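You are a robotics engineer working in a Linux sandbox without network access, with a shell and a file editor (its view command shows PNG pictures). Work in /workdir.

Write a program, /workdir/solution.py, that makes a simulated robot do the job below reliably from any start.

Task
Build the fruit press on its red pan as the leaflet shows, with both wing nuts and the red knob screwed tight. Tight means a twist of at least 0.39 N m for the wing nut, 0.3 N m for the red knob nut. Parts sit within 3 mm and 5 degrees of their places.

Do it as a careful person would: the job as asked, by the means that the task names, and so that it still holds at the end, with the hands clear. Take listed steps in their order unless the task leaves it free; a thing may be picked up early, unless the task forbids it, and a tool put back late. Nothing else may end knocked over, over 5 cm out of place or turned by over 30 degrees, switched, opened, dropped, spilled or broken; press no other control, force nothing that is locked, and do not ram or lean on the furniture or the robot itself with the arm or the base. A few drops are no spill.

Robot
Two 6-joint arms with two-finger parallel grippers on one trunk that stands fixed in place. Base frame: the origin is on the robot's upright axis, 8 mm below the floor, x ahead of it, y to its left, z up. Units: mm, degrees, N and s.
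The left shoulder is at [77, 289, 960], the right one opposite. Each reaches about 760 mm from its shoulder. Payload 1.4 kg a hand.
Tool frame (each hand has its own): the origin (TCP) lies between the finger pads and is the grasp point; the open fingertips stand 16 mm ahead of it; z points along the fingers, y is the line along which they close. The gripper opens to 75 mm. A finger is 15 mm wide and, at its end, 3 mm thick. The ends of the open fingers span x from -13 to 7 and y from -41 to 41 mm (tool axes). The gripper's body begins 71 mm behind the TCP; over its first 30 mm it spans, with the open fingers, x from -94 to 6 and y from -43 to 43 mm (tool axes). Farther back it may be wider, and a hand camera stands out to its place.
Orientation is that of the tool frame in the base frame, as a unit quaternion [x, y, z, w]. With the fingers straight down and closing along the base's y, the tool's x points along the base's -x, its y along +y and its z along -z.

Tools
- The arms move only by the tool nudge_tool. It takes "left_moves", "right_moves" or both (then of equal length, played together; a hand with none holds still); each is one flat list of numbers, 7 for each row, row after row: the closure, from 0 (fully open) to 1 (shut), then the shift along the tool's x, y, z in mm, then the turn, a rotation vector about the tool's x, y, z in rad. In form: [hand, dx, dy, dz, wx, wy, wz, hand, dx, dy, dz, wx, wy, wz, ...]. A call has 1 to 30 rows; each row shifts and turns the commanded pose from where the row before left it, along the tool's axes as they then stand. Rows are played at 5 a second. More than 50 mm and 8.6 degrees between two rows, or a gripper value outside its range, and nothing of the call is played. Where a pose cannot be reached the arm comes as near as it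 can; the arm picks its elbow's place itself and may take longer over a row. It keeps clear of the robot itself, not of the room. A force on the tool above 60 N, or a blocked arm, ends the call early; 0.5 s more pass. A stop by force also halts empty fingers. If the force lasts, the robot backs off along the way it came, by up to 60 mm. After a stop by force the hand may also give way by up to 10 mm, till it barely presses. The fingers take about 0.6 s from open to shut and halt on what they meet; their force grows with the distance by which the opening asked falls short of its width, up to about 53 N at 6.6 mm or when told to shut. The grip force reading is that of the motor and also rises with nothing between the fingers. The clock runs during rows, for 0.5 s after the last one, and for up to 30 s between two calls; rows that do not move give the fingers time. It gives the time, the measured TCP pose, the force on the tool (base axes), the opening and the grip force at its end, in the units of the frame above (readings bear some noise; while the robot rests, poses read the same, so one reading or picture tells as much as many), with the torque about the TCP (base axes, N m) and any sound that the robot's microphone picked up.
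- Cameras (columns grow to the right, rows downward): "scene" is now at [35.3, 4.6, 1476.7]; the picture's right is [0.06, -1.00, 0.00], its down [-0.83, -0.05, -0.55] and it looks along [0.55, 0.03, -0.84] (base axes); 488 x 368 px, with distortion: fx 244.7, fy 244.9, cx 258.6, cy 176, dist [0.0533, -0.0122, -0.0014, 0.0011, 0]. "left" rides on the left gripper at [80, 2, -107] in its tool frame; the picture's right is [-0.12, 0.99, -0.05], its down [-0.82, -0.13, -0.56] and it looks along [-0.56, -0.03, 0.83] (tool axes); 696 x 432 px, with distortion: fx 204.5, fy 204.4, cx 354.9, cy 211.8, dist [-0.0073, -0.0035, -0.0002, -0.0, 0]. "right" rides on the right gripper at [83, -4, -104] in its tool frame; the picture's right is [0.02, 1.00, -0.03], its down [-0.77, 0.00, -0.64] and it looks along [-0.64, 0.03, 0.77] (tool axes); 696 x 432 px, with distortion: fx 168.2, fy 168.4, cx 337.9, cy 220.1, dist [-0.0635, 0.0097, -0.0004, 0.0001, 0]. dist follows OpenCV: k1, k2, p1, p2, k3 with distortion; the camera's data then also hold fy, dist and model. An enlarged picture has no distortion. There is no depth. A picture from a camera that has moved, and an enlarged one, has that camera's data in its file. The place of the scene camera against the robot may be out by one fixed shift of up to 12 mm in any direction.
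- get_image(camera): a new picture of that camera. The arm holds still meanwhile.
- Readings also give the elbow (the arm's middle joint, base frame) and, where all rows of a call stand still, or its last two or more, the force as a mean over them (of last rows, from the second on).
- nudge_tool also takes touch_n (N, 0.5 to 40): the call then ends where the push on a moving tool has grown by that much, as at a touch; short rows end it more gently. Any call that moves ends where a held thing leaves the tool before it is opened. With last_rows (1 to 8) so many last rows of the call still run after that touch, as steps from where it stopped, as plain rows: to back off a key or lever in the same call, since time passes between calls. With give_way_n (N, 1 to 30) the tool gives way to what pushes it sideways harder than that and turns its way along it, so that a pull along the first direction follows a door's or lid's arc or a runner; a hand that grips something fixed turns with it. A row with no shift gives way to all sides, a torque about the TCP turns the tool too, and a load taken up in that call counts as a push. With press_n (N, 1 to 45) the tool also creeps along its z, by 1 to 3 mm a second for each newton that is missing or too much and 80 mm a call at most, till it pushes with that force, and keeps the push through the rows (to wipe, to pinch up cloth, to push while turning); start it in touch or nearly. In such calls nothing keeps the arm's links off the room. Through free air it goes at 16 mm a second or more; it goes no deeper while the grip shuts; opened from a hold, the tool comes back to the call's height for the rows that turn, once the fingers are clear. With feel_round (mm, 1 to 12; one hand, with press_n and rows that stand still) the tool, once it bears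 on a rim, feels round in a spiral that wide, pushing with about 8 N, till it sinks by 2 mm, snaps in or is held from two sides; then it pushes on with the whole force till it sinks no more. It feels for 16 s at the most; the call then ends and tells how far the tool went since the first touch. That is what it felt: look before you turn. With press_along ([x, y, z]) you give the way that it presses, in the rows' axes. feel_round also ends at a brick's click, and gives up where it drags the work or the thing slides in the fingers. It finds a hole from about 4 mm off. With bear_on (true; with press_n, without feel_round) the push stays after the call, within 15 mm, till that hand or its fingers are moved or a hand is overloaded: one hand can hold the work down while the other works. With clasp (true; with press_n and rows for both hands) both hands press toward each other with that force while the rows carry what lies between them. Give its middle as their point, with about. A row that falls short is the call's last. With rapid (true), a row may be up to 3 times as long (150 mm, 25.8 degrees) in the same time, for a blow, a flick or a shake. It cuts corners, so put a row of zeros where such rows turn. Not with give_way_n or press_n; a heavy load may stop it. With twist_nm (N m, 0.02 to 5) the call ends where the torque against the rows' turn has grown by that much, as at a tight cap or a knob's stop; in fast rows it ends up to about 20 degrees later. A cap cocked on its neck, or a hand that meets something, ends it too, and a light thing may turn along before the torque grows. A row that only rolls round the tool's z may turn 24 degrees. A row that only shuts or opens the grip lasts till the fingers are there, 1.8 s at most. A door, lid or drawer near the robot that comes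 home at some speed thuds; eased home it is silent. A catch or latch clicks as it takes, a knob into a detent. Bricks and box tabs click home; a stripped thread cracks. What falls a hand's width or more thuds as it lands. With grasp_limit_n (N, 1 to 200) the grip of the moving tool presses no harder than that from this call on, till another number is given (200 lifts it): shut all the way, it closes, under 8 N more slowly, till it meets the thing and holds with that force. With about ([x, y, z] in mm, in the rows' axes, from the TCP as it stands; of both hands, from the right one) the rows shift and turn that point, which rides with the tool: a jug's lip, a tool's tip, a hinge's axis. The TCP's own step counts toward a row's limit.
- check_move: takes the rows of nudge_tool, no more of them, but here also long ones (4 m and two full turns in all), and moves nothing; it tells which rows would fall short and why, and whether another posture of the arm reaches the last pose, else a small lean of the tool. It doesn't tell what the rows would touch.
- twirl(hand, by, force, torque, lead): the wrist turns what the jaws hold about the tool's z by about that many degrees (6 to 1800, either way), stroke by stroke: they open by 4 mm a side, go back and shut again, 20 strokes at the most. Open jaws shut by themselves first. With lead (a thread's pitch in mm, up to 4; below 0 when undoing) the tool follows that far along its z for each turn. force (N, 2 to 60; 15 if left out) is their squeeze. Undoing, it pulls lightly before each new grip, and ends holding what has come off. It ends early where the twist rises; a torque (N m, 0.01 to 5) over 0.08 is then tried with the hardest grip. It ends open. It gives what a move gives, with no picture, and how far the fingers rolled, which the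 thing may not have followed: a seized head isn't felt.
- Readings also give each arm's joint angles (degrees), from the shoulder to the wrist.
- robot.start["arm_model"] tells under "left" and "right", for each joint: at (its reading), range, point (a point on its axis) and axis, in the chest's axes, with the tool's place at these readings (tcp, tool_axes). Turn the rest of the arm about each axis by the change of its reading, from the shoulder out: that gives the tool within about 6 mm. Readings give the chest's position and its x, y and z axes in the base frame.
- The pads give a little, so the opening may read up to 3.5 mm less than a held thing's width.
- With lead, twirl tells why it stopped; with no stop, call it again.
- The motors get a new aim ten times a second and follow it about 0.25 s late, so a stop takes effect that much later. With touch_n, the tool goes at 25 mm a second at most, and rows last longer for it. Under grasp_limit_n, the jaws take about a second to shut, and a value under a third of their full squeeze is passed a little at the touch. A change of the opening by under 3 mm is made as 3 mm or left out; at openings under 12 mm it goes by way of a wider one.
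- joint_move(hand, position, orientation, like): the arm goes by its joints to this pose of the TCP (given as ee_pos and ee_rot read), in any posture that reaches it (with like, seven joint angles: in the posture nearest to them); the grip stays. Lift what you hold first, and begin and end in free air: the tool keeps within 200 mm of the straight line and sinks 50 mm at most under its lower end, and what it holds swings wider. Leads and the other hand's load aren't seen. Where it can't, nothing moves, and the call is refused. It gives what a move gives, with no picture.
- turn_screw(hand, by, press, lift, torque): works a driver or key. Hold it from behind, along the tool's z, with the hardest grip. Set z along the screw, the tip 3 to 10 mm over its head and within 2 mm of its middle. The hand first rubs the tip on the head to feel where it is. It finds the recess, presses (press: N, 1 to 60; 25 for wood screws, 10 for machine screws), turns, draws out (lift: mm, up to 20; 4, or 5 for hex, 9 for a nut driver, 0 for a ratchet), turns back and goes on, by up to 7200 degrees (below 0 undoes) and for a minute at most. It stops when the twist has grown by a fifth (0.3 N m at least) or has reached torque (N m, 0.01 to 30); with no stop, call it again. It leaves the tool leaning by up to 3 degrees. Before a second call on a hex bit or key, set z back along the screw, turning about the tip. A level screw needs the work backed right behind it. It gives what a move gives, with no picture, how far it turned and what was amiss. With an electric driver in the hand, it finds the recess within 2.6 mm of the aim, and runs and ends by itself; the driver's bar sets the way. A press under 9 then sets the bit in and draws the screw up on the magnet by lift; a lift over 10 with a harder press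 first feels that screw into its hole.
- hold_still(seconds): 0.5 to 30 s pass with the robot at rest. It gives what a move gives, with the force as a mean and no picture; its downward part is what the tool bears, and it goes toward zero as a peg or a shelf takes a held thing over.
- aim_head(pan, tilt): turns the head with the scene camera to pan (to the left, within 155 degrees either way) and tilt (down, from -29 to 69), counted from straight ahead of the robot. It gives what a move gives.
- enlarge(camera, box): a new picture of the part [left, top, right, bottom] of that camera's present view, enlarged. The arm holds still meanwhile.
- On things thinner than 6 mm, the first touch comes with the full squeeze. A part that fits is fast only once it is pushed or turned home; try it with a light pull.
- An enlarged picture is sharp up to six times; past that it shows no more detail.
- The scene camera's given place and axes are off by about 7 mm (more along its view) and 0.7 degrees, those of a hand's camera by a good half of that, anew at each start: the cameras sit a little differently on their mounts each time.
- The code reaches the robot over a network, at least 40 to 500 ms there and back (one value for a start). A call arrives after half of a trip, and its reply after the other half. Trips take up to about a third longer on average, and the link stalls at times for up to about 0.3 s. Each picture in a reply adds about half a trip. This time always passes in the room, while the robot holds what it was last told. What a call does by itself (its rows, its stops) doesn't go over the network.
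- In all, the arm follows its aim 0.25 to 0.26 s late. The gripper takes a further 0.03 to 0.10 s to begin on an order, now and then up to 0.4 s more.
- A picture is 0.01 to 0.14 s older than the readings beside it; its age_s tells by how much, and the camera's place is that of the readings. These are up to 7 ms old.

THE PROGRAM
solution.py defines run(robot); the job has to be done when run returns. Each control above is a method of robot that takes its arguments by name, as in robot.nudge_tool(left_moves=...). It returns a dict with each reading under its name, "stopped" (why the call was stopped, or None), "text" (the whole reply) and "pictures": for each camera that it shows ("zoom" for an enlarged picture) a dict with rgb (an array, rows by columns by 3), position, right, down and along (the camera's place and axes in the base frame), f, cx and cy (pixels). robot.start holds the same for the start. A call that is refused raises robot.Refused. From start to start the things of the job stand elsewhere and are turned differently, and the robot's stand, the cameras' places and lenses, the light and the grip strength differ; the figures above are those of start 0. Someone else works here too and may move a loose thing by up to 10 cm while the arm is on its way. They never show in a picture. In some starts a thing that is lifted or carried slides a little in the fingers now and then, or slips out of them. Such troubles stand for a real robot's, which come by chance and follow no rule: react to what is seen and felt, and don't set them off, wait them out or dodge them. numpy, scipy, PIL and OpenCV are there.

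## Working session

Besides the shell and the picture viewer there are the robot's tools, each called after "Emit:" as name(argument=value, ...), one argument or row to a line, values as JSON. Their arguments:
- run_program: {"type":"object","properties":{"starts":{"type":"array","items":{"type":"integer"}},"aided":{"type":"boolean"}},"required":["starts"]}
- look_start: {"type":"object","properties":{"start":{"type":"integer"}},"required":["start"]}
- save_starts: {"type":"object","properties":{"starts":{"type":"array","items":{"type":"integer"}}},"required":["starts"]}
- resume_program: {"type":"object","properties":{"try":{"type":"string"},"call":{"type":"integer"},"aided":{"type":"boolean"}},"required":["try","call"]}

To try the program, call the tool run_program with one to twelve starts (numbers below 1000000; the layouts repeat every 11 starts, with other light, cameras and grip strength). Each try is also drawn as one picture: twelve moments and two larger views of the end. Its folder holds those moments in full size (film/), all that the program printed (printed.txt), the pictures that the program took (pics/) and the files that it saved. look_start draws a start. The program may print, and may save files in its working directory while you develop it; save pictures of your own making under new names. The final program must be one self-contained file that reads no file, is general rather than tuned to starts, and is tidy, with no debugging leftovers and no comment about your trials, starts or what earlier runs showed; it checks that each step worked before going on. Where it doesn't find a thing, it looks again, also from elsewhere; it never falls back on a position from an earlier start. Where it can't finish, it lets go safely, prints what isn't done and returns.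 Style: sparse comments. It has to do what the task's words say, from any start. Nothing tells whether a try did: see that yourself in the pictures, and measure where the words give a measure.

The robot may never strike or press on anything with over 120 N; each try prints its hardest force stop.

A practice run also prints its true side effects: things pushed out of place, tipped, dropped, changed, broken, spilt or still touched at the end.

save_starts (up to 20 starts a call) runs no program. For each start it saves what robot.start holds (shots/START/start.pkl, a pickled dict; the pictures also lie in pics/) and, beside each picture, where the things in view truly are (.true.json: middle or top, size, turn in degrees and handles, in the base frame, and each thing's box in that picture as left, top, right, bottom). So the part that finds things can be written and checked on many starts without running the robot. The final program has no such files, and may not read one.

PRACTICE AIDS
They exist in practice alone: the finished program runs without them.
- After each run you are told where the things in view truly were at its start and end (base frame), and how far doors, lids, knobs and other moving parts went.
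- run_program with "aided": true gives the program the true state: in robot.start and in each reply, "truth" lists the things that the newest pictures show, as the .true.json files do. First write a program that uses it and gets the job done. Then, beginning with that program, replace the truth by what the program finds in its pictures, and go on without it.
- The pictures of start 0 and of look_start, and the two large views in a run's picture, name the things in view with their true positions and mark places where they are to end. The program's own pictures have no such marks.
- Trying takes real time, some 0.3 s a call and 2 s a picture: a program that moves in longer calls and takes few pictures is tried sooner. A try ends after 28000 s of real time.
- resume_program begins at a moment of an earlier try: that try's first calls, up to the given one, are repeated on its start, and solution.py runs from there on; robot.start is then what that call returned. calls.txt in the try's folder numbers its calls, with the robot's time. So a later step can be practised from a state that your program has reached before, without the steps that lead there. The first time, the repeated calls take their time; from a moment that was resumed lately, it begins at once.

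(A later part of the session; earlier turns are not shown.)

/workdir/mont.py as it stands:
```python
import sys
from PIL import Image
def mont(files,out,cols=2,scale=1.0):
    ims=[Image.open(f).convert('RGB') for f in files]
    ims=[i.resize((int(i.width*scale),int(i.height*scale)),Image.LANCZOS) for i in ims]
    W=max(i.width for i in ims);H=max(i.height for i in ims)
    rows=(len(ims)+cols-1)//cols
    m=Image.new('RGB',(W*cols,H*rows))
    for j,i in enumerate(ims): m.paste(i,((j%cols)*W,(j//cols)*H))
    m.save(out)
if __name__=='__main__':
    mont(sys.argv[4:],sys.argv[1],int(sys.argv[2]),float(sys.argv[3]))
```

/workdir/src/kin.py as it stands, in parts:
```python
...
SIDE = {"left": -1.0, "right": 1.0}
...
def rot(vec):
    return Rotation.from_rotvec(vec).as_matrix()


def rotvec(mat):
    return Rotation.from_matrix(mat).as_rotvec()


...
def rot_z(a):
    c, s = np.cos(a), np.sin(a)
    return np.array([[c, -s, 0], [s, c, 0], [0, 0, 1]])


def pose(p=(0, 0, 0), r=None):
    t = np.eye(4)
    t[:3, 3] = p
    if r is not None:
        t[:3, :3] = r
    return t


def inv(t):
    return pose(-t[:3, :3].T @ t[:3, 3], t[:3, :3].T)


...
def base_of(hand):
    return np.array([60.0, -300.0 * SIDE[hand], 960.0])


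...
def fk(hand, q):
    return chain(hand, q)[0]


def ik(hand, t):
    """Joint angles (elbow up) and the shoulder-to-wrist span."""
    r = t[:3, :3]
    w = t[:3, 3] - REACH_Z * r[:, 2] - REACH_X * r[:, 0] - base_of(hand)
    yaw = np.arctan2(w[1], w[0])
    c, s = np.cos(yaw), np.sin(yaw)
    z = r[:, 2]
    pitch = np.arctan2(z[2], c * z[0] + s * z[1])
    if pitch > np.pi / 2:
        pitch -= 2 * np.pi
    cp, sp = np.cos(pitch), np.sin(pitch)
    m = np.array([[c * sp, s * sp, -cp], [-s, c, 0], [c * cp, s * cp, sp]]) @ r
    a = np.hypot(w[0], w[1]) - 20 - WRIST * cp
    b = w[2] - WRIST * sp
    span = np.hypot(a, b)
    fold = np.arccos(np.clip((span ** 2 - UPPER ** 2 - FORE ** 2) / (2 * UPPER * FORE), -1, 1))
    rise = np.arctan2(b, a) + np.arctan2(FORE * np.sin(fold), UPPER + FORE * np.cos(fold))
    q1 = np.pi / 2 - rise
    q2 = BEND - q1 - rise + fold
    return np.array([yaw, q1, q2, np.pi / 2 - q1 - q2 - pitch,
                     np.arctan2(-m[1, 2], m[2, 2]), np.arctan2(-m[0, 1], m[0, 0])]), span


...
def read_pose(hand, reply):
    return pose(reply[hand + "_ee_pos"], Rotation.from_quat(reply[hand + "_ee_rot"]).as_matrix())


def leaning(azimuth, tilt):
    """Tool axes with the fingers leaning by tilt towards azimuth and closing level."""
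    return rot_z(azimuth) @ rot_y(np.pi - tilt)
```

Emit:
run_program(
  starts=[0],
  aided=true,
)

```text
start 0: the program ran to its end; ended at 53 s after 57 calls; force stops 0; side effects: none; picture: runs/004_start0/film.png
truly, at the start (base frame, mm): press pan middle [570.0, 83.0, 839.0], turned -96.0 degrees; foot ring middle [574.0, 381.0, 762.0], turned -129.0 degrees; oak stave middle [499.0, -147.0, 800.0], turned -137.0 degrees; oak stave middle [573.0, -178.0, 800.0], turned -81.0 degrees; oak stave middle [472.0, -121.0, 800.0], turned 86.0 degrees; oak stave middle [688.0, -291.0, 795.0], turned 127.0 degrees; oak stave middle [663.0, -112.0, 795.0], turned 3.0 degrees; oak stave middle [727.0, -131.0, 795.0], turned -101.0 degrees; oak stave middle [772.0, -175.0, 795.0], turned 62.0 degrees; oak stave middle [678.0, -192.0, 795.0], turned 173.0 degrees; long sleeve middle [522.0, -255.0, 783.0], turned 155.0 degrees; short sleeve middle [468.0, -259.0, 774.0], turned -105.0 degrees; long sleeve middle [487.0, -203.0, 783.0], turned -140.0 degrees; short sleeve middle [477.0, -321.0, 774.0], turned -8.0 degrees; top hoop middle [414.0, 365.0, 762.0], turned -92.0 degrees; press plate middle [408.0, -158.0, 815.0], turned 114.0 degrees
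truly, at the end (base frame, mm): press pan middle [570.0, 83.0, 839.0], turned -96.0 degrees; foot ring middle [574.0, 381.0, 762.0], turned -129.0 degrees; oak stave middle [499.0, -147.0, 800.0], turned -137.0 degrees; oak stave middle [573.0, -178.0, 800.0], turned -81.0 degrees; oak stave middle [472.0, -121.0, 800.0], turned 86.0 degrees; oak stave middle [688.0, -291.0, 795.0], turned 127.0 degrees; oak stave middle [663.0, -112.0, 795.0], turned 3.0 degrees; oak stave middle [727.0, -131.0, 795.0], turned -101.0 degrees; oak stave middle [772.0, -175.0, 795.0], turned 62.0 degrees; oak stave middle [678.0, -192.0, 795.0], turned 173.0 degrees; long sleeve middle [522.0, -255.0, 783.0], turned 155.0 degrees; short sleeve middle [468.0, -259.0, 774.0], turned -105.0 degrees; long sleeve middle [487.0, -203.0, 783.0], turned -140.0 degrees; short sleeve middle [477.0, -321.0, 774.0], turned -8.0 degrees; top hoop middle [414.0, 365.0, 762.0], turned -92.0 degrees; press plate middle [408.0, -158.0, 815.0], turned 114.0 degrees
.8] [0.27 0.36 0.16] dq [-0.11  0.37 -0.06  0.12 -0.27 -0.14] F [-0.7, 1.2, -1.2] None

5.93216347694397 [519.8, 149.7, 977.3]
1.472480297088623 dict_keys(['stopped', 'text', 'taken', 'truth', 'pictures'])
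1.1941990852355957
0.6020958423614502 [{'name': 'press pan', 'centre': [570.0, 83.0, 839.0], 'size': [233.0, 176.0, 181.0], 'yaw': -96.0, 'tilt': 0, 'foot_top_z': [748.0, 929.0]}, {'name': 'foot ring', 'centre': [574.0, 381.0, 762.0], 'size': [200.0, 122.0, 17.0], 'yaw': -129.0, 'tilt': 0, 'foot_top_z': [754.0, 770.0]}, {'name': 'oak stave', 'centre': [499.0, -147.0, 800.0], 'size': [32.0, 11.0, 93.0], 'yaw': -137.0, 'tilt': 0, 'foot_top_z': [753.0, 846.0]}, {'name': 'oak stave', 'centre': [573.0, -178.0, 800.0], 'size': [32.0, 11.0, 93.0], 'yaw': -81.0, 'tilt': 0, 'foot_top_z': [753.0, 846.0]}, {'name': 'oak stave', 'centre': [472.0, -121.0, 800.0], 'size': [32.0, 11.0, 93.0], 'yaw': 86.0, 'tilt': 0, 'foot_top_z': [753.0, 846.0]}, {'name': 'oak stave', 'centre': [688.0, -291.0, 795.0], 'size': [32.0, 11.0, 93.0], 'yaw': 127.0, 'tilt': 0, 'foot_top_z': [748.0, 842.0]}, {'name': 'oak stave', 'centre': [663.0, -112.0, 795.0], 'size': [32.0, 11.0, 93.0], 'yaw': 3.0, 'tilt': 0, 'foot_top_z': [748.0, 842.0]}, {'name': 'oak stave', 'centre': [727.0, -131.0, 795.0], 'size': [32.0, 11.0, 93.0], 'yaw': -101.0, 'tilt': 0, 'foot_top_z': [748.0, 842.0]}, {'name': 'oak stave', 'centre': [772.0, -175.0, 795.0], 'size': [32.0, 11.0, 93.0], 'yaw': 62.0, 'tilt': 0, 'foot_top_z': [748.0, 842.0]}, {'name': 'oak stave', 'centre': [678.0, -192.0, 795.0], 'size': [32.0, 11.0, 93.0], 'yaw': 173.0, 'tilt': 0, 'foot_top_z': [748.0, 842.0]}, {'name': 'long sleeve', 'centre': [522.0, -255.0, 783.0], 'size': [18.0, 17.0, 61.0], 'yaw': 155.0, 'tilt': 0, 'foot_top_z': [753.0, 814.0]}, {'name': 'short sleeve', 'centre': [468.0, -259.0, 774.0], 'size': [18.0, 17.0, 42.0], 'yaw': -105.0, 'tilt': 0, 'foot_top_z': [753.0, 795.0]}, {'name': 'long sleeve', 'centre': [487.0, -203.0, 783.0], 'size': [18.0, 17.0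, 61.0], 'yaw': -140.0, 'tilt': 0, 'foot_top_z': [753.0, 814.0]}, {'name': 'short sleeve', 'centre': [477.0, -321.0, 774.0], 'size': [18.0, 17.0, 42.0], 'yaw': -8.0, 'tilt': 0, 'foot_top_z': [753.0, 795.0]}, {'name': 'top hoop', 'centre': [414.0, 365.0, 762.0], 'size': [200.0, 124.0, 17.0], 'yaw': -92.0, 'tilt': 0, 'foot_top_z': [754.0, 770.0]}, {'name': 'press plate', 'centre': [408.0, -158.0, 815.0], 'size': [84.0, 82.0, 124.0], 'yaw': 114.0, 'tilt': 0, 'foot_top_z': [753.0, 877.0]}]
```

```bash
cd /workdir; cat $(ls -d runs/* | tail -1)/printed.txt
```

```text
t 0.8 real 0.51 cmd [312.9 113.1 977.1] err [0. 0. 0.] [0. 0. 0.] dq [0. 0. 0. 0. 0. 0.] F [0.1, 0.6, -0.7] None
t 1.5 real 0.44 cmd [312.9 113.1 977.1] err [0. 0. 0.] [0. 0. 0.] dq [0. 0. 0. 0. 0. 0.] F [-1.5, -1.5, 0.1] None
t 3.7 real 1.25 cmd [520. 150. 980.] err [-1.4  0.  -0.2] [ 0.43 -0.03  0.23] dq [-0.25 -0.22  0.32  0.01 -0.61 -0.16] F [-2.4, 0.7, -2.3] None
t 4.5 real 0.45 cmd [520. 150. 980.] err [-1.1 -0.5  0.9] [ 0.39 -0.28  0.22] dq [-0.32 -0.34  0.35 -0.14 -0.68 -0.18] F [-0.4, 1.2, 0.4] None
t 5.8 real 0.74 cmd [520. 150. 980.] err [-1.1 -0.5  0.9] [ 0.39 -0.28  0.22] dq [-0.32 -0.34  0.35 -0.14 -0.68 -0.18] F [-1.6, -0.5, -0.7] None
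t 6.6 real 0.83 cmd [521. 150. 980.] err [-0.7 -0.8  1. ] [ 0.38 -0.39  0.23] dq [-0.34 -0.33  0.35 -0.27 -0.72 -0.2 ] F [-1.1, 0.2, 0.2] None
t 7.3 real 0.57 cmd [522. 150. 980.] err [-0.2 -0.5  1. ] [ 0.38 -0.39  0.23] dq [-0.28 -0.24  0.22 -0.23 -0.68 -0.15] F [-0.5, 0.1, -0.4] None
t 8.1 real 0.55 cmd [523. 150. 980.] err [-0.5 -0.6  1.2] [ 0.38 -0.39  0.23] dq [-0.31 -0.3   0.27 -0.21 -0.7  -0.17] F [-1.5, -0.3, 0.1] None
t 8.8 real 0.53 cmd [524. 150. 980.] err [-0.2 -0.2  1. ] [ 0.25 -0.48  0.2 ] dq [-0.21 -0.39  0.49 -0.48 -0.55 -0.11] F [-1.4, 0.2, -0.2] None
t 9.6 real 0.53 cmd [525. 150. 980.] err [-0.5 -0.6  1.2] [ 0.25 -0.48  0.2 ] dq [-0.27 -0.42  0.5  -0.45 -0.58 -0.16] F [-1.2, -0.1, -0.5] None
t 10.4 real 0.53 cmd [526. 150. 980.] err [-0.1 -0.2  1.9] [ 0.25 -0.48  0.2 ] dq [-0.2  -0.36  0.25 -0.26 -0.55 -0.11] F [-3.2, 0.3, -2.0] None
t 11.1 real 0.50 cmd [525. 150. 980.] err [ 0.4 -0.3  1.6] [ 0.25 -0.48  0.2 ] dq [-0.19 -0.24  0.13 -0.27 -0.54 -0.1 ] F [1.3, -1.0, 0.5] None
t 11.9 real 0.69 cmd [524. 150. 980.] err [ 1.4 -0.1  1.6] [ 0.25 -0.48  0.2 ] dq [-0.13 -0.02 -0.18 -0.17 -0.5  -0.05] F [2.4, -1.7, 0.3] None
t 12.7 real 0.48 cmd [523. 150. 980.] err [ 0.8  0.1 -0.5] [ 0.36 -0.02  0.09] dq [-0.1   0.27 -0.31  0.14 -0.39  0.04] F [0.4, -0.7, 0.3] None
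t 13.4 real 0.50 cmd [522. 150. 980.] err [ 0.2  0.8 -2.2] [0.17 0.23 0.01] dq [ 0.07  0.24  0.05 -0.01 -0.04  0.11] F [2.3, -1.0, 0.3] None
t 14.2 real 0.46 cmd [521. 150. 980.] err [ 0.3  0.4 -1.8] [0.3  0.36 0.05] dq [-0.01  0.44 -0.4   0.39 -0.18  0.05] F [1.1, 0.1, 1.2] None
t 14.9 real 0.52 cmd [520. 150. 980.] err [ 0.5  0.5 -2.4] [0.28 0.21 0.04] dq [ 0.    0.35 -0.07  0.01 -0.19  0.08] F [1.2, -0.9, 0.2] None

t 15.7 real 0.51 cmd [520. 151. 980.] err [ 0.7  0.1 -2.2] [0.25 0.22 0.15] dq [-0.04  0.42 -0.22  0.08 -0.25 -0.07] F [0.7, -0.3, 0.4] None
t 16.4 real 0.46 cmd [520. 152. 980.] err [ 0.8 -0.4 -2.2] [0.25 0.22 0.15] dq [-0.1   0.48 -0.3   0.11 -0.28 -0.11] F [0.5, -0.3, -0.4] None
t 17.2 real 0.70 cmd [520. 153. 980.] err [ 0.4 -0.6 -1.7] [0.14 0.24 0.12] dq [-0.1   0.38 -0.27  0.16 -0.17 -0.14] F [-0.3, -0.1, -1.2] None
t 18.0 real 0.46 cmd [520. 154. 980.] err [ 0.6 -0.5 -1.1] [0.22 0.26 0.27] dq [-0.13  0.47 -0.55  0.39 -0.33 -0.26] F [0.3, 0.4, 0.7] None
t 18.7 real 0.45 cmd [520. 155. 980.] err [ 0.6 -0.2 -1.7] [0.22 0.26 0.27] dq [-0.09  0.44 -0.38  0.25 -0.31 -0.23] F [0.3, -0.1, -0.4] None
t 19.5 real 0.44 cmd [520. 156. 980.] err [ 0.8 -0.2 -2.1] [0.13 0.38 0.24] dq [-0.03  0.57 -0.51  0.34 -0.15 -0.21] F [1.1, -0.2, 0.4] None
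t 20.2 real 0.44 cmd [520. 155. 980.] err [ 0.   0.7 -1.5] [0.22 0.26 0.27] dq [ 0.    0.24 -0.13  0.2  -0.26 -0.15] F [1.3, 0.0, 0.2] None
t 21.0 real 0.67 cmd [520. 154. 980.] err [-0.1  1.2 -1.6] [0.22 0.26 0.27] dq [ 0.06  0.18 -0.02  0.15 -0.23 -0.1 ] F [0.2, -1.1, -0.7] None
t 21.8 real 0.54 cmd [520. 153. 980.] err [-0.3  1.4 -1.6] [0.14 0.24 0.12] dq [ 0.13  0.08  0.15  0.04 -0.04  0.04] F [0.5, 0.7, 0.1] None
t 22.5 real 0.74 cmd [520. 152. 980.] err [-0.5  1.6 -1.4] [0.17 0.23 0.01] dq [0.15 0.02 0.18 0.07 0.   0.17] F [-0.1, -0.3, 0.9] None
t 23.3 real 0.51 cmd [520. 151. 980.] err [-0.8  2.3 -1.5] [0.17 0.23 0.01] dq [ 0.23 -0.1   0.38 -0.01  0.05  0.23] F [0.5, 1.4, 0.8] None
t 24.0 real 0.50 cmd [520. 150. 980.] err [-0.5  1.9 -0.5] [0.01 0.14 0.09] dq [ 0.22 -0.12  0.24  0.03  0.1   0.09] F [0.3, -0.6, 1.1] None

t 24.8 real 0.49 cmd [520. 150. 981.] err [0.  1.3 0.3] [ 0.03  0.03 -0.01] dq [ 0.16 -0.06  0.    0.09  0.08  0.16] F [-1.3, 0.6, -0.6] None
t 25.6 real 0.51 cmd [520. 150. 982.] err [0.2 1.3 0.3] [ 0.01 -0.11 -0.03] dq [ 0.16 -0.15  0.19 -0.14  0.07  0.18] F [-0.6, 0.8, -0.9] None
t 26.3 real 0.50 cmd [520. 150. 983.] err [0.2 1.  0.6] [ 0.01 -0.11 -0.03] dq [ 0.12 -0.12  0.08 -0.06  0.05  0.15] F [-0.2, 0.7, -0.4] None
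t 27.1 real 0.50 cmd [520. 150. 984.] err [0.3 1.  0.9] [ 0.01 -0.11 -0.03] dq [ 0.13 -0.1  -0.02  0.02  0.05  0.15] F [-1.6, -0.3, 0.1] None
t 27.8 real 0.70 cmd [520. 150. 985.] err [0.3 1.  0.4] [ 0.01 -0.11 -0.03] dq [ 0.13 -0.1   0.1  -0.1   0.05  0.15] F [-1.1, 0.2, -0.4] None
t 28.6 real 0.53 cmd [520. 150. 986.] err [0.2 1.1 0.2] [ 0.01 -0.11 -0.03] dq [ 0.14 -0.13  0.19 -0.16  0.06  0.16] F [-1.1, 0.4, -0.3] None
t 29.3 real 0.50 cmd [520. 150. 985.] err [0.2 1.1 1.1] [ 0.01 -0.11 -0.03] dq [ 0.14 -0.13 -0.03  0.05  0.06  0.16] F [-0.1, 1.2, 0.6] None
t 30.1 real 0.50 cmd [520. 150. 984.] err [0.4 1.  1.9] [ 0.01 -0.11 -0.03] dq [ 0.13 -0.07 -0.3   0.26  0.05  0.15] F [-0.3, 0.7, 0.1] None
t 30.9 real 0.49 cmd [520. 150. 983.] err [0.4 1.  2.2] [ 0.01 -0.11 -0.03] dq [ 0.13 -0.06 -0.37  0.33  0.05  0.15] F [0.7, -0.3, 1.1] None
t 31.6 real 0.49 cmd [520. 150. 982.] err [0.5 0.9 2.9] [-0.01 -0.22 -0.02] dq [ 0.12 -0.13 -0.38  0.3   0.03  0.15] F [-0.1, -0.7, 0.6] None
t 32.4 real 0.49 cmd [520. 150. 981.] err [0.7 0.9 3.8] [-0.01 -0.22 -0.02] dq [ 0.12 -0.08 -0.66  0.53  0.03  0.15] F [0.9, -0.7, 0.6] None
t 33.1 real 0.72 cmd [520. 150. 980.] err [0.1 0.7 2. ] [ 0.03  0.03 -0.01] dq [ 0.09  0.02 -0.49  0.52  0.04  0.1 ] F [-0.5, 0.3, -0.2] None

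t 34.0 real 0.59 cmd [530. 150. 980.] err [-1.  -0.1  0.8] [-0.02 -0.11  0.08] dq [-0.07 -0.33  0.35 -0.13 -0.09 -0.12] F [-3.4, 0.1, -1.3] None
t 34.8 real 0.51 cmd [520. 150. 980.] err [ 0.5  0.9 -3.2] [ 0.1   0.5  -0.02] dq [ 0.16  0.52 -0.22  0.2   0.15  0.12] F [1.5, -0.1, 0.5] None
t 35.5 real 0.53 cmd [510. 150. 980.] err [ 0.   0.6 -1. ] [ 0.01  0.37 -0.17] dq [ 0.15  0.28 -0.3   0.37  0.27  0.2 ] F [0.4, 1.1, -0.2] None
t 36.3 real 0.53 cmd [520. 150. 980.] err [-0.5 -0.6  1. ] [-0.15 -0.2   0.05] dq [-0.07 -0.29  0.28 -0.22 -0.01 -0.15] F [-2.5, 0.9, -1.2] None

t 37.0 real 0.54 cmd [520. 160. 980.] err [ 0.7  0.1 -1.2] [0.07 0.02 0.24] dq [-0.02  0.19 -0.02 -0.13 -0.19 -0.17] F [3.6, -1.2, 1.3] None
t 37.8 real 0.56 cmd [520. 150. 980.] err [-0.2  1.6  1.6] [-0.02 -0.11  0.08] dq [ 0.18 -0.26  0.06  0.1   0.05  0.09] F [-1.2, 1.1, -0.6] None
t 38.6 real 0.88 cmd [520. 140. 980.] err [0.  0.5 1.3] [-0.08 -0.21 -0.16] dq [ 0.09 -0.25  0.16 -0.13  0.15  0.2 ] F [-2.6, 1.5, -0.6] None
t 39.3 real 0.59 cmd [520. 150. 980.] err [ 0.2  0.  -2.1] [0.03 0.25 0.08] dq [ 0.02  0.28 -0.02 -0.01  0.   -0.08] F [1.5, -1.2, 0.8] None

t 40.1 real 0.58 cmd [520. 150. 990.] err [-0.5  0.  -3. ] [0.16 0.38 0.13] dq [-0.05  0.25  0.16 -0.   -0.13 -0.13] F [-1.1, 0.1, -0.8] None
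t 40.9 real 0.60 cmd [520. 150. 980.] err [ 0.2 -0.2 -0.9] [0.14 0.24 0.12] dq [-0.05  0.31 -0.35  0.31 -0.14 -0.11] F [1.2, -0.9, 1.0] None
t 41.6 real 0.61 cmd [520. 150. 970.] err [ 0.1 -0.6 -1.5] [0.14 0.24 0.12] dq [-0.11  0.32 -0.23  0.18 -0.17 -0.16] F [1.4, -0.3, 1.0] None
t 42.4 real 0.61 cmd [520. 150. 980.] err [-0.2 -0.2 -2.8] [0.27 0.36 0.16] dq [-0.11  0.37 -0.06  0.12 -0.27 -0.14] F [-0.7, 1.2, -1.2] None

5.93216347694397 [519.8, 149.7, 977.3]
1.472480297088623 dict_keys(['stopped', 'text', 'taken', 'truth', 'pictures'])
1.1941990852355957
0.6020958423614502 [{'name': 'press pan', 'centre': [570.0, 83.0, 839.0], 'size': [233.0, 176.0, 181.0], 'yaw': -96.0, 'tilt': 0, 'foot_top_z': [748.0, 929.0]}, {'name': 'foot ring', 'centre': [574.0, 381.0, 762.0], 'size': [200.0, 122.0, 17.0], 'yaw': -129.0, 'tilt': 0, 'foot_top_z': [754.0, 770.0]}, {'name': 'oak stave', 'centre': [499.0, -147.0, 800.0], 'size': [32.0, 11.0, 93.0], 'yaw': -137.0, 'tilt': 0, 'foot_top_z': [753.0, 846.0]}, {'name': 'oak stave', 'centre': [573.0, -178.0, 800.0], 'size': [32.0, 11.0, 93.0], 'yaw': -81.0, 'tilt': 0, 'foot_top_z': [753.0, 846.0]}, {'name': 'oak stave', 'centre': [472.0, -121.0, 800.0], 'size': [32.0, 11.0, 93.0], 'yaw': 86.0, 'tilt': 0, 'foot_top_z': [753.0, 846.0]}, {'name': 'oak stave', 'centre': [688.0, -291.0, 795.0], 'size': [32.0, 11.0, 93.0], 'yaw': 127.0, 'tilt': 0, 'foot_top_z': [748.0, 842.0]}, {'name': 'oak stave', 'centre': [663.0, -112.0, 795.0], 'size': [32.0, 11.0, 93.0], 'yaw': 3.0, 'tilt': 0, 'foot_top_z': [748.0, 842.0]}, {'name': 'oak stave', 'centre': [727.0, -131.0, 795.0], 'size': [32.0, 11.0, 93.0], 'yaw': -101.0, 'tilt': 0, 'foot_top_z': [748.0, 842.0]}, {'name': 'oak stave', 'centre': [772.0, -175.0, 795.0], 'size': [32.0, 11.0, 93.0], 'yaw': 62.0,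 'tilt': 0, 'foot_top_z': [748.0, 842.0]}, {'name': 'oak stave', 'centre': [678.0, -192.0, 795.0], 'size': [32.0, 11.0, 93.0], 'yaw': 173.0, 'tilt': 0, 'foot_top_z': [748.0, 842.0]}, {'name': 'long sleeve', 'centre': [522.0, -255.0, 783.0], 'size': [18.0, 17.0, 61.0], 'yaw': 155.0, 'tilt': 0, 'foot_top_z': [753.0, 814.0]}, {'name': 'short sleeve', 'centre': [468.0, -259.0, 774.0], 'size': [18.0, 17.0, 42.0], 'yaw': -105.0, 'tilt': 0, 'foot_top_z': [753.0, 795.0]}, {'name': 'long sleeve', 'centre': [487.0, -203.0, 783.0], 'size': [18.0, 17.0, 61.0], 'yaw': -140.0, 'tilt': 0, 'foot_top_z': [753.0, 814.0]}, {'name': 'short sleeve', 'centre': [477.0, -321.0, 774.0], 'size': [18.0, 17.0, 42.0], 'yaw': -8.0, 'tilt': 0, 'foot_top_z': [753.0, 795.0]}, {'name': 'top hoop', 'centre': [414.0, 365.0, 762.0], 'size': [200.0, 124.0, 17.0], 'yaw': -92.0, 'tilt': 0, 'foot_top_z': [754.0, 770.0]}, {'name': 'press plate', 'centre': [408.0, -158.0, 815.0], 'size': [84.0, 82.0, 124.0], 'yaw': 114.0, 'tilt': 0, 'foot_top_z': [753.0, 877.0]}]
```

```bash
cd /workdir; sed -i 's/np.array(\[yaw, q1, q2, np.pi \/ 2 - q1 - q2 - pitch,/np.array([yaw, q1, q2, wrap(np.pi \/ 2 - q1 - q2 - pitch),/' src/kin.py
cat > tmp/mv.py <<'E'
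import time, pickle
class Mv:
    def __init__(s,robot):
        s.robot=robot; s.r=robot.start
        s.T={h:read_pose(h,s.r) for h in SIDE}; s.c={h:0.0 for h in SIDE}
    def play(s,h,poses,tail=0,c=None,**kw):
        if c is not None: s.c[h]=c
        rows=[];P=s.T[h]
        for Q in poses+[poses[-1]]*tail:
            D=inv(P)@Q; rows.append([s.c[h],*D[:3,3],*rotvec(D[:3,:3])]); P=Q
        for i in range(0,len(rows),30):
            s.r=s.robot.nudge_tool(**{h+'_moves':[float(x) for r in rows[i:i+30] for x in r]},**kw)
            if s.r['stopped']: print('STOP',s.r['stopped']); break
        s.T[h]=P
        return s.r
    def line(s,h,T1,step=30,**kw):
        T=s.T[h]
        d=np.linalg.norm(T1[:3,3]-T[:3,3]); w=rotvec(T[:3,:3].T@T1[:3,:3])
        n=max(1,int(np.ceil(max(d/step,np.linalg.norm(w)/0.14*30/max(step,30)))))
        return s.play(h,[pose(T[:3,3]+(T1[:3,3]-T[:3,3])*i/n,T[:3,:3]@rot(w*i/n)) for i in range(1,n+1)],**kw)
    def joints(s,h,q1,**kw):
        q0=ik(h,s.T[h])[0]
        for n in range(1,200):
            P=[fk(h,q0+(q1-q0)*i/n) for i in range(n+1)]
            D=[inv(a)@b for a,b in zip(P,P[1:])]
            if max(max(np.linalg.norm(d[:3,3])/45,np.linalg.norm(rotvec(d[:3,:3]))/0.145) for d in D)<1: break
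        return s.play(h,P[1:],**kw)
    def err(s,h):
        M=read_pose(h,s.r);T=s.T[h]
        return 't %.1f err %s %s F %s w %s g %s'%(s.r['time_s'],M[:3,3]-T[:3,3],np.degrees(rotvec(M[:3,:3]@T[:3,:3].T)),s.r[h+'_ft_force'],s.r[h+'_width'],s.r[h+'_gripper_force'])
def ok(h,T):
    q,sp=ik(h,T); d=np.degrees(q)
    return sp<508 and abs(d[3])<85 and abs(d[4])<80 and abs(d[5])<115 and 5<d[2]<170
np.set_printoptions(precision=2,suppress=True,linewidth=200)
E
cat > tmp/t2.py <<'E'
def run(robot):
    m=Mv(robot); rng=np.random.default_rng(1)
    park={'left':np.radians([75,10,85,70,0,0]),'right':np.radians([-75,10,85,70,0,0])}
    out=[]
    m.joints('right',park['right'])
    for h in ('left','right'):
        P=[]
        while len(P)<36:
            b=base_of(h); a=rng.uniform(-0.3,1.0)*SIDE[h]; r=rng.uniform(330,700)
            p=np.array([b[0]+r*np.cos(a),b[1]+r*np.sin(a),rng.uniform(1010,1060)])
            if p[0]>700 : continue
            R=leaning(a+rng.uniform(-.7,.7),rng.uniform(0,0.8))@rot_z(rng.choice([0,0,1])*rng.uniform(-1.9,1.9))
            T=pose(p,R)
            if ok(h,T): P.append(ik(h,T)[0])
        q=ik(h,m.T[h])[0]
        while P:
            k=int(np.argmin([np.abs((x-q)*[2,1,1,1,1,.7]).max() for x in P])); q=P.pop(k)
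            r=m.joints(h,q,tail=1); print(m.err(h))
            p=robot.get_image(camera=h)['pictures'][h]
            out.append(dict(h=h,cmd=m.T[h],r={k:v for k,v in r.items() if k not in('pictures','truth')},pic=p))
        m.joints(h,park[h])
    sc=[]
    sc.append(robot.get_image(camera='scene')['pictures']['scene'])
    for x in (90,190,290):
        for y in (90,165):
            sc.append(robot.enlarge(camera='scene',box=[x,y,x+120,y+90])['pictures']['zoom'])
    pickle.dump(dict(out=out,sc=sc,truth=robot.start['truth']),open('data.pkl','wb'))
E
cat src/kin.py tmp/mv.py tmp/t2.py > solution.py
```

```text
(no output)
```

Emit:
run_program(
  starts=[0,2],
  aided=true,
)

```text
start 0: the program ran to its end; ended at 141 s after 154 calls; force stops 0; side effects: none; picture: runs/005_start0/film.png
truly, at the start (base frame, mm): press pan middle [570.0, 83.0, 839.0], turned -96.0 degrees; foot ring middle [574.0, 381.0, 762.0], turned -129.0 degrees; oak stave middle [499.0, -147.0, 800.0], turned -137.0 degrees; oak stave middle [573.0, -178.0, 800.0], turned -81.0 degrees; oak stave middle [472.0, -121.0, 800.0], turned 86.0 degrees; oak stave middle [688.0, -291.0, 795.0], turned 127.0 degrees; oak stave middle [663.0, -112.0, 795.0], turned 3.0 degrees; oak stave middle [727.0, -131.0, 795.0], turned -101.0 degrees; oak stave middle [772.0, -175.0, 795.0], turned 62.0 degrees; oak stave middle [678.0, -192.0, 795.0], turned 173.0 degrees; long sleeve middle [522.0, -255.0, 783.0], turned 155.0 degrees; short sleeve middle [468.0, -259.0, 774.0], turned -105.0 degrees; long sleeve middle [487.0, -203.0, 783.0], turned -140.0 degrees; short sleeve middle [477.0, -321.0, 774.0], turned -8.0 degrees; top hoop middle [414.0, 365.0, 762.0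], turned -92.0 degrees; press plate middle [408.0, -158.0, 815.0], turned 114.0 degrees
truly, at the end (base frame, mm): press pan middle [570.0, 83.0, 839.0], turned -96.0 degrees; foot ring middle [574.0, 381.0, 762.0], turned -129.0 degrees; oak stave middle [499.0, -147.0, 800.0], turned -137.0 degrees; oak stave middle [573.0, -178.0, 800.0], turned -81.0 degrees; oak stave middle [472.0, -121.0, 800.0], turned 86.0 degrees; oak stave middle [688.0, -291.0, 795.0], turned 127.0 degrees; oak stave middle [663.0, -112.0, 795.0], turned 3.0 degrees; oak stave middle [727.0, -131.0, 795.0], turned -101.0 degrees; oak stave middle [772.0, -175.0, 795.0], turned 62.0 degrees; oak stave middle [678.0, -192.0, 795.0], turned 173.0 degrees; long sleeve middle [522.0, -255.0, 783.0], turned 155.0 degrees; short sleeve middle [468.0, -259.0, 774.0], turned -105.0 degrees; long sleeve middle [487.0, -203.0, 783.0], turned -140.0 degrees; short sleeve middle [477.0, -321.0, 774.0], turned -8.0 degrees; top hoop middle [414.0, 365.0, 762.0], turned -92.0 degrees; press plate middle [408.0, -158.0, 815.0], turned 114.0 degrees
 0.1
t 85.3 err [ 0.53 -0.13  0.78] [ 0.21  0.26 -0.21] F [-0.3, -0.3, 1.9] w 75.0 g 0.1
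t 86.8 err [0.75 0.31 0.12] [ 0.07  0.36 -0.24] F [0.1, 0.2, 0.5] w 75.0 g 0.1
t 88.3 err [-1.65 -0.67 -0.03] [-0.18 -0.15  0.04] F [-0.9, -0.7, -0.6] w 75.0 g 0.2
t 89.7 err [1.65 0.23 0.21] [-0.09  0.18 -0.35] F [0.5, 0.5, -0.4] w 75.0 g 0.0
t 91.0 err [-0.01 -0.18 -0.55] [0.15 0.12 0.21] F [0.5, -1.5, 0.3] w 75.0 g 0.0
t 93.0 err [-0.08 -1.63 -0.1 ] [-0.02  0.24 -0.27] F [0.4, -0.3, -0.8] w 75.0 g 0.0
t 94.8 err [ 1.39 -1.    1.53] [ 0.15 -0.18 -0.25] F [-1.3, -2.1, -1.0] w 75.0 g 0.0
t 96.3 err [ 1.15 -1.44  1.07] [ 0.24  0.01 -0.29] F [1.0, 0.4, 0.4] w 75.0 g 0.0
t 97.7 err [-0.49 -0.22  1.21] [ 0.13 -0.03  0.16] F [-0.5, -0.7, -0.4] w 75.0 g 0.1
t 99.8 err [ 0.62 -1.08  2.94] [ 0.12 -0.01 -0.12] F [-0.8, -0.4, 0.8] w 75.0 g 0.3
t 101.4 err [ 1.6   0.29 -1.09] [-0.11 -0.21 -0.3 ] F [1.6, 1.4, 0.6] w 75.0 g 0.0
t 102.8 err [ 0.49 -1.    0.49] [ 0.2  -0.19 -0.22] F [1.0, 0.3, 0.3] w 75.0 g 0.1
t 104.5 err [-1.18 -0.11  1.7 ] [-0.05 -0.06  0.19] F [1.5, 0.6, 1.5] w 75.0 g 0.1
t 105.9 err [-0.34 -0.52  3.64] [-0.1  -0.04 -0.04] F [3.6, 2.1, 2.4] w 75.0 g 0.1
t 107.3 err [-0.41 -0.6  -0.71] [-0.24  0.22 -0.14] F [1.6, -0.1, 0.2] w 75.0 g 0.0
t 108.4 err [-0.43  1.03  5.06] [ 0.2  -0.76  0.06] F [1.3, -0.7, 0.8] w 75.0 g 0.0
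t 110.2 err [ 0.7   0.45 -0.96] [-0.06  0.17 -0.07] F [0.3, 0.5, 0.1] w 75.0 g 0.1
t 111.9 err [-0.37 -1.63 -0.01] [ 0.34  0.04 -0.07] F [0.4, -0.5, 0.5] w 75.0 g 0.1
t 113.5 err [-0.97 -0.74  0.14] [ 0.26  0.2  -0.41] F [-0.1, -0.3, -0.5] w 75.0 g 0.2
t 115.0 err [ 0.91 -1.36 -0.78] [ 0.15  0.12 -0.5 ] F [1.4, 0.0, 0.5] w 75.0 g 0.0
t 116.6 err [ 0.37 -0.08 -0.82] [-0.21  0.58  0.26] F [-0.2, 0.4, -0.7] w 75.0 g 0.1
t 119.0 err [ 0.15 -0.37  1.47] [ 0.21 -0.13 -0.23] F [2.3, -0.8, 0.3] w 75.0 g 0.1
t 120.5 err [ 0.5  -0.87 -0.58] [-0.09  0.01 -0.29] F [-0.5, 0.3, 0.3] w 75.0 g 0.0
t 122.3 err [0.65 0.16 0.9 ] [ 0.14  0.18 -0.1 ] F [0.8, -0.3, 0.2] w 75.0 g 0.1
t 124.5 err [ 1.33 -1.62  2.64] [ 0.21 -0.03 -0.04] F [-0.1, -1.1, -0.5] w 75.0 g 0.1
t 126.2 err [ 2.04 -0.77  1.83] [ 0.01 -0.29 -0.22] F [0.5, 0.3, 0.5] w 75.0 g 0.0
t 128.9 err [ 0.2  -0.98 -2.16] [0.07 0.13 0.17] F [-1.2, -0.5, 0.4] w 75.0 g 0.0
t 130.3 err [ 1.57 -0.43  2.01] [-0.14 -0.62 -0.38] F [0.0, 0.7, 0.8] w 75.0 g 0.0
t 132.6 err [ 0.59  1.   -1.52] [0.12 0.16 0.14] F [1.9, 0.3, 0.2] w 75.0 g 0.0
t 136.0 err [ 1.64 -0.48 -1.7 ] [-0.4   0.2   0.19] F [1.2, 0.7, 0.8] w 75.0 g 0.1

start 2: the program ran to its end; ended at 161 s after 154 calls; force stops 0; side effects: none; picture: runs/005_start2/film.png
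truly, at the start (base frame, mm): press pan middle [496.0, -108.0, 824.0], turned -77.0 degrees; foot ring middle [344.0, 139.0, 746.0], turned 85.0 degrees; oak stave middle [543.0, -373.0, 784.0], turned -70.0 degrees; oak stave middle [422.0, -390.0, 784.0], turned 102.0 degrees; oak stave middle [478.0, -370.0, 784.0], turned 29.0 degrees; oak stave middle [500.0, -514.0, 784.0], turned 85.0 degrees; oak stave middle [655.0, -417.0, 779.0], turned 28.0 degrees; oak stave middle [639.0, -356.0, 779.0], turned 123.0 degrees; oak stave middle [644.0, -535.0, 779.0], turned 29.0 degrees; oak stave middle [674.0, -484.0, 779.0], turned 143.0 degrees; long sleeve middle [442.0, -355.0, 768.0], turned -18.0 degrees; short sleeve middle [492.0, -421.0, 758.0], turned 5.0 degrees; long sleeve middle [431.0, -312.0, 768.0], turned 76.0 degrees; short sleeve middle [458.0, -520.0, 758.0], turned 92.0 degrees; top hoop middle [517.0, 145.0, 746.0], turned 74.0 degrees; press plate middle [365.0, -344.0, 800.0], turned -75.0 degrees
truly, at the end (base frame, mm): press pan middle [496.0, -108.0, 824.0], turned -77.0 degrees; foot ring middle [344.0, 139.0, 746.0], turned 85.0 degrees; oak stave middle [543.0, -373.0, 784.0], turned -70.0 degrees; oak stave middle [422.0, -390.0, 784.0], turned 102.0 degrees; oak stave middle [478.0, -370.0, 784.0], turned 29.0 degrees; oak stave middle [500.0, -514.0, 784.0], turned 85.0 degrees; oak stave middle [655.0, -417.0, 779.0], turned 28.0 degrees; oak stave middle [639.0, -356.0, 779.0], turned 123.0 degrees; oak stave middle [644.0, -535.0, 779.0], turned 29.0 degrees; oak stave middle [674.0, -484.0, 779.0], turned 143.0 degrees; long sleeve middle [442.0, -355.0, 768.0], turned -18.0 degrees; short sleeve middle [492.0, -421.0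, 758.0], turned 5.0 degrees; long sleeve middle [431.0, -312.0, 768.0], turned 76.0 degrees; short sleeve middle [458.0, -520.0, 758.0], turned 92.0 degrees; top hoop middle [517.0, 145.0, 746.0], turned 74.0 degrees; press plate middle [365.0, -344.0, 800.0], turned -75.0 degrees
0.02] [ 0.22  0.38 -0.21] F [2.6, 0.0, 1.3] w 75.0 g 0.1
t 97.8 err [-0.35 -0.69  0.02] [-0.05 -0.01 -0.17] F [0.4, 0.7, 1.0] w 75.0 g 0.1
t 99.5 err [-2.05 -1.97 -0.03] [-0.16  0.11 -0.17] F [-1.1, -0.3, -0.4] w 75.0 g 0.0
t 101.2 err [ 1.05 -1.37 -0.79] [-0.17  0.26 -0.24] F [0.9, 0.1, 0.3] w 75.0 g 0.2
t 102.7 err [ 0.49 -0.58 -0.85] [ 0.24  0.03 -0.01] F [0.2, 0.5, -0.2] w 75.0 g 0.0
t 105.0 err [-1.18 -0.13  1.1 ] [ 0.12  0.33 -0.37] F [-0.2, -0.7, -0.3] w 75.0 g 0.1
t 107.1 err [ 1.19 -1.    1.13] [-0.02 -0.25 -0.09] F [0.1, -0.7, -0.2] w 75.0 g 0.0
t 108.8 err [ 0.25 -0.54  1.27] [ 0.06  0.02 -0.21] F [-0.5, -0.3, -0.7] w 75.0 g 0.0
t 110.5 err [-1.59 -0.12  1.41] [ 0.13 -0.3   0.29] F [-1.8, -1.2, -0.6] w 75.0 g 0.0
t 112.9 err [ 0.52 -1.08  2.94] [ 0.34 -0.23  0.07] F [0.3, 1.1, -0.3] w 75.0 g 0.0
t 114.8 err [-0.1   0.29 -0.89] [-0.03 -0.33 -0.04] F [0.0, -0.7, -0.4] w 75.0 g 0.0
t 116.5 err [-0.51 -1.1   1.89] [-0.13 -0.32 -0.13] F [0.3, -0.4, -0.9] w 75.0 g 0.0
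t 118.4 err [-1.68 -0.61  1.7 ] [-0.05 -0.06  0.19] F [-1.2, -0.8, -1.5] w 75.0 g 0.1
t 120.1 err [-0.94 -0.02  1.94] [-0.02 -0.05  0.1 ] F [-2.8, -1.0, -3.2] w 75.0 g 0.0
t 121.8 err [ 0.79 -1.8  -0.41] [ 0.01  0.05 -0.54] F [1.9, 0.5, 1.7] w 75.0 g 0.2
t 123.0 err [-0.03  0.83  4.06] [ 0.06 -0.75 -0.23] F [-1.8, -0.8, -0.2] w 75.0 g 0.1
t 125.2 err [ 1.   -0.05  0.04] [-0.25 -0.1   0.01] F [1.7, 0.6, 1.2] w 75.0 g 0.0
t 127.0 err [-0.07 -0.83 -0.51] [-0.12  0.18 -0.02] F [0.9, 0.1, 0.1] w 75.0 g 0.0
t 128.9 err [-2.47 -0.14 -0.16] [-0.31  0.38 -0.22] F [-0.1, 0.0, -0.6] w 75.0 g 0.2
t 130.7 err [ 0.71 -1.46 -0.28] [-0.01  0.45 -0.39] F [1.3, 0.4, 1.0] w 75.0 g 0.1
t 132.6 err [-0.03  1.52 -0.82] [0.02 0.21 0.46] F [-1.1, -0.6, -1.4] w 75.0 g 0.1
t 135.2 err [ 0.05 -0.77  1.47] [ 0.24 -0.09  0.1 ] F [-2.8, 0.6, -2.9] w 75.0 g 0.0
t 136.9 err [2.1  0.03 0.22] [-0.2  -0.23 -0.23] F [1.0, -0.2, -0.3] w 75.0 g 0.1
t 139.0 err [-0.15  0.96  0.7 ] [ 0.1  -0.09 -0.19] F [0.3, -1.1, 0.2] w 75.0 g 0.1
t 141.5 err [ 1.03 -0.22  1.54] [-0.09 -0.23  0.01] F [-1.1, -1.0, -0.9] w 75.0 g 0.0
t 143.4 err [ 0.74 -2.67  2.33] [-0.04 -0.27 -0.48] F [-1.4, -1.7, 0.2] w 75.0 g 0.1
t 146.3 err [ 0.1   0.12 -2.66] [0.13 0.4  0.2 ] F [2.9, -0.1, 1.2] w 75.0 g 0.0
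t 148.0 err [-0.43 -0.23  1.51] [ 0.04 -0.37 -0.31] F [2.8, -0.7, 1.6] w 75.0 g 0.0
t 150.5 err [-0.01  1.4  -1.82] [0.05 0.22 0.37] F [0.8, 0.4, -0.5] w 75.0 g 0.0
t 154.2 err [ 0.64 -0.08 -1.  ] [-0.22  0.04  0.3 ] F [-0.9, -0.8, -0.4] w 75.0 g 0.0
```

```bash
cd /workdir; ls runs/ $(ls -d runs/* | tail -1)
```

```text
runs/:
002_start0
003_start0
004_start0
005_start0
005_start2

runs/005_start2:
calls.txt
data.pkl
film
film.png
pics
printed.txt
solution.py
```

```bash
cd /workdir; ls runs/005_start0/pics | head -12; python3 mont.py tmp/a.png 3 0.75 $(ls runs/005_start0/pics/*_left.png | sed -n '2~3p' | head -9)
```

```text
000_left.json
000_left.png
000_right.json
000_right.png
000_scene.json
000_scene.png
003_left.json
003_left.png
006_left.json
006_left.png
008_left.json
008_left.png
```

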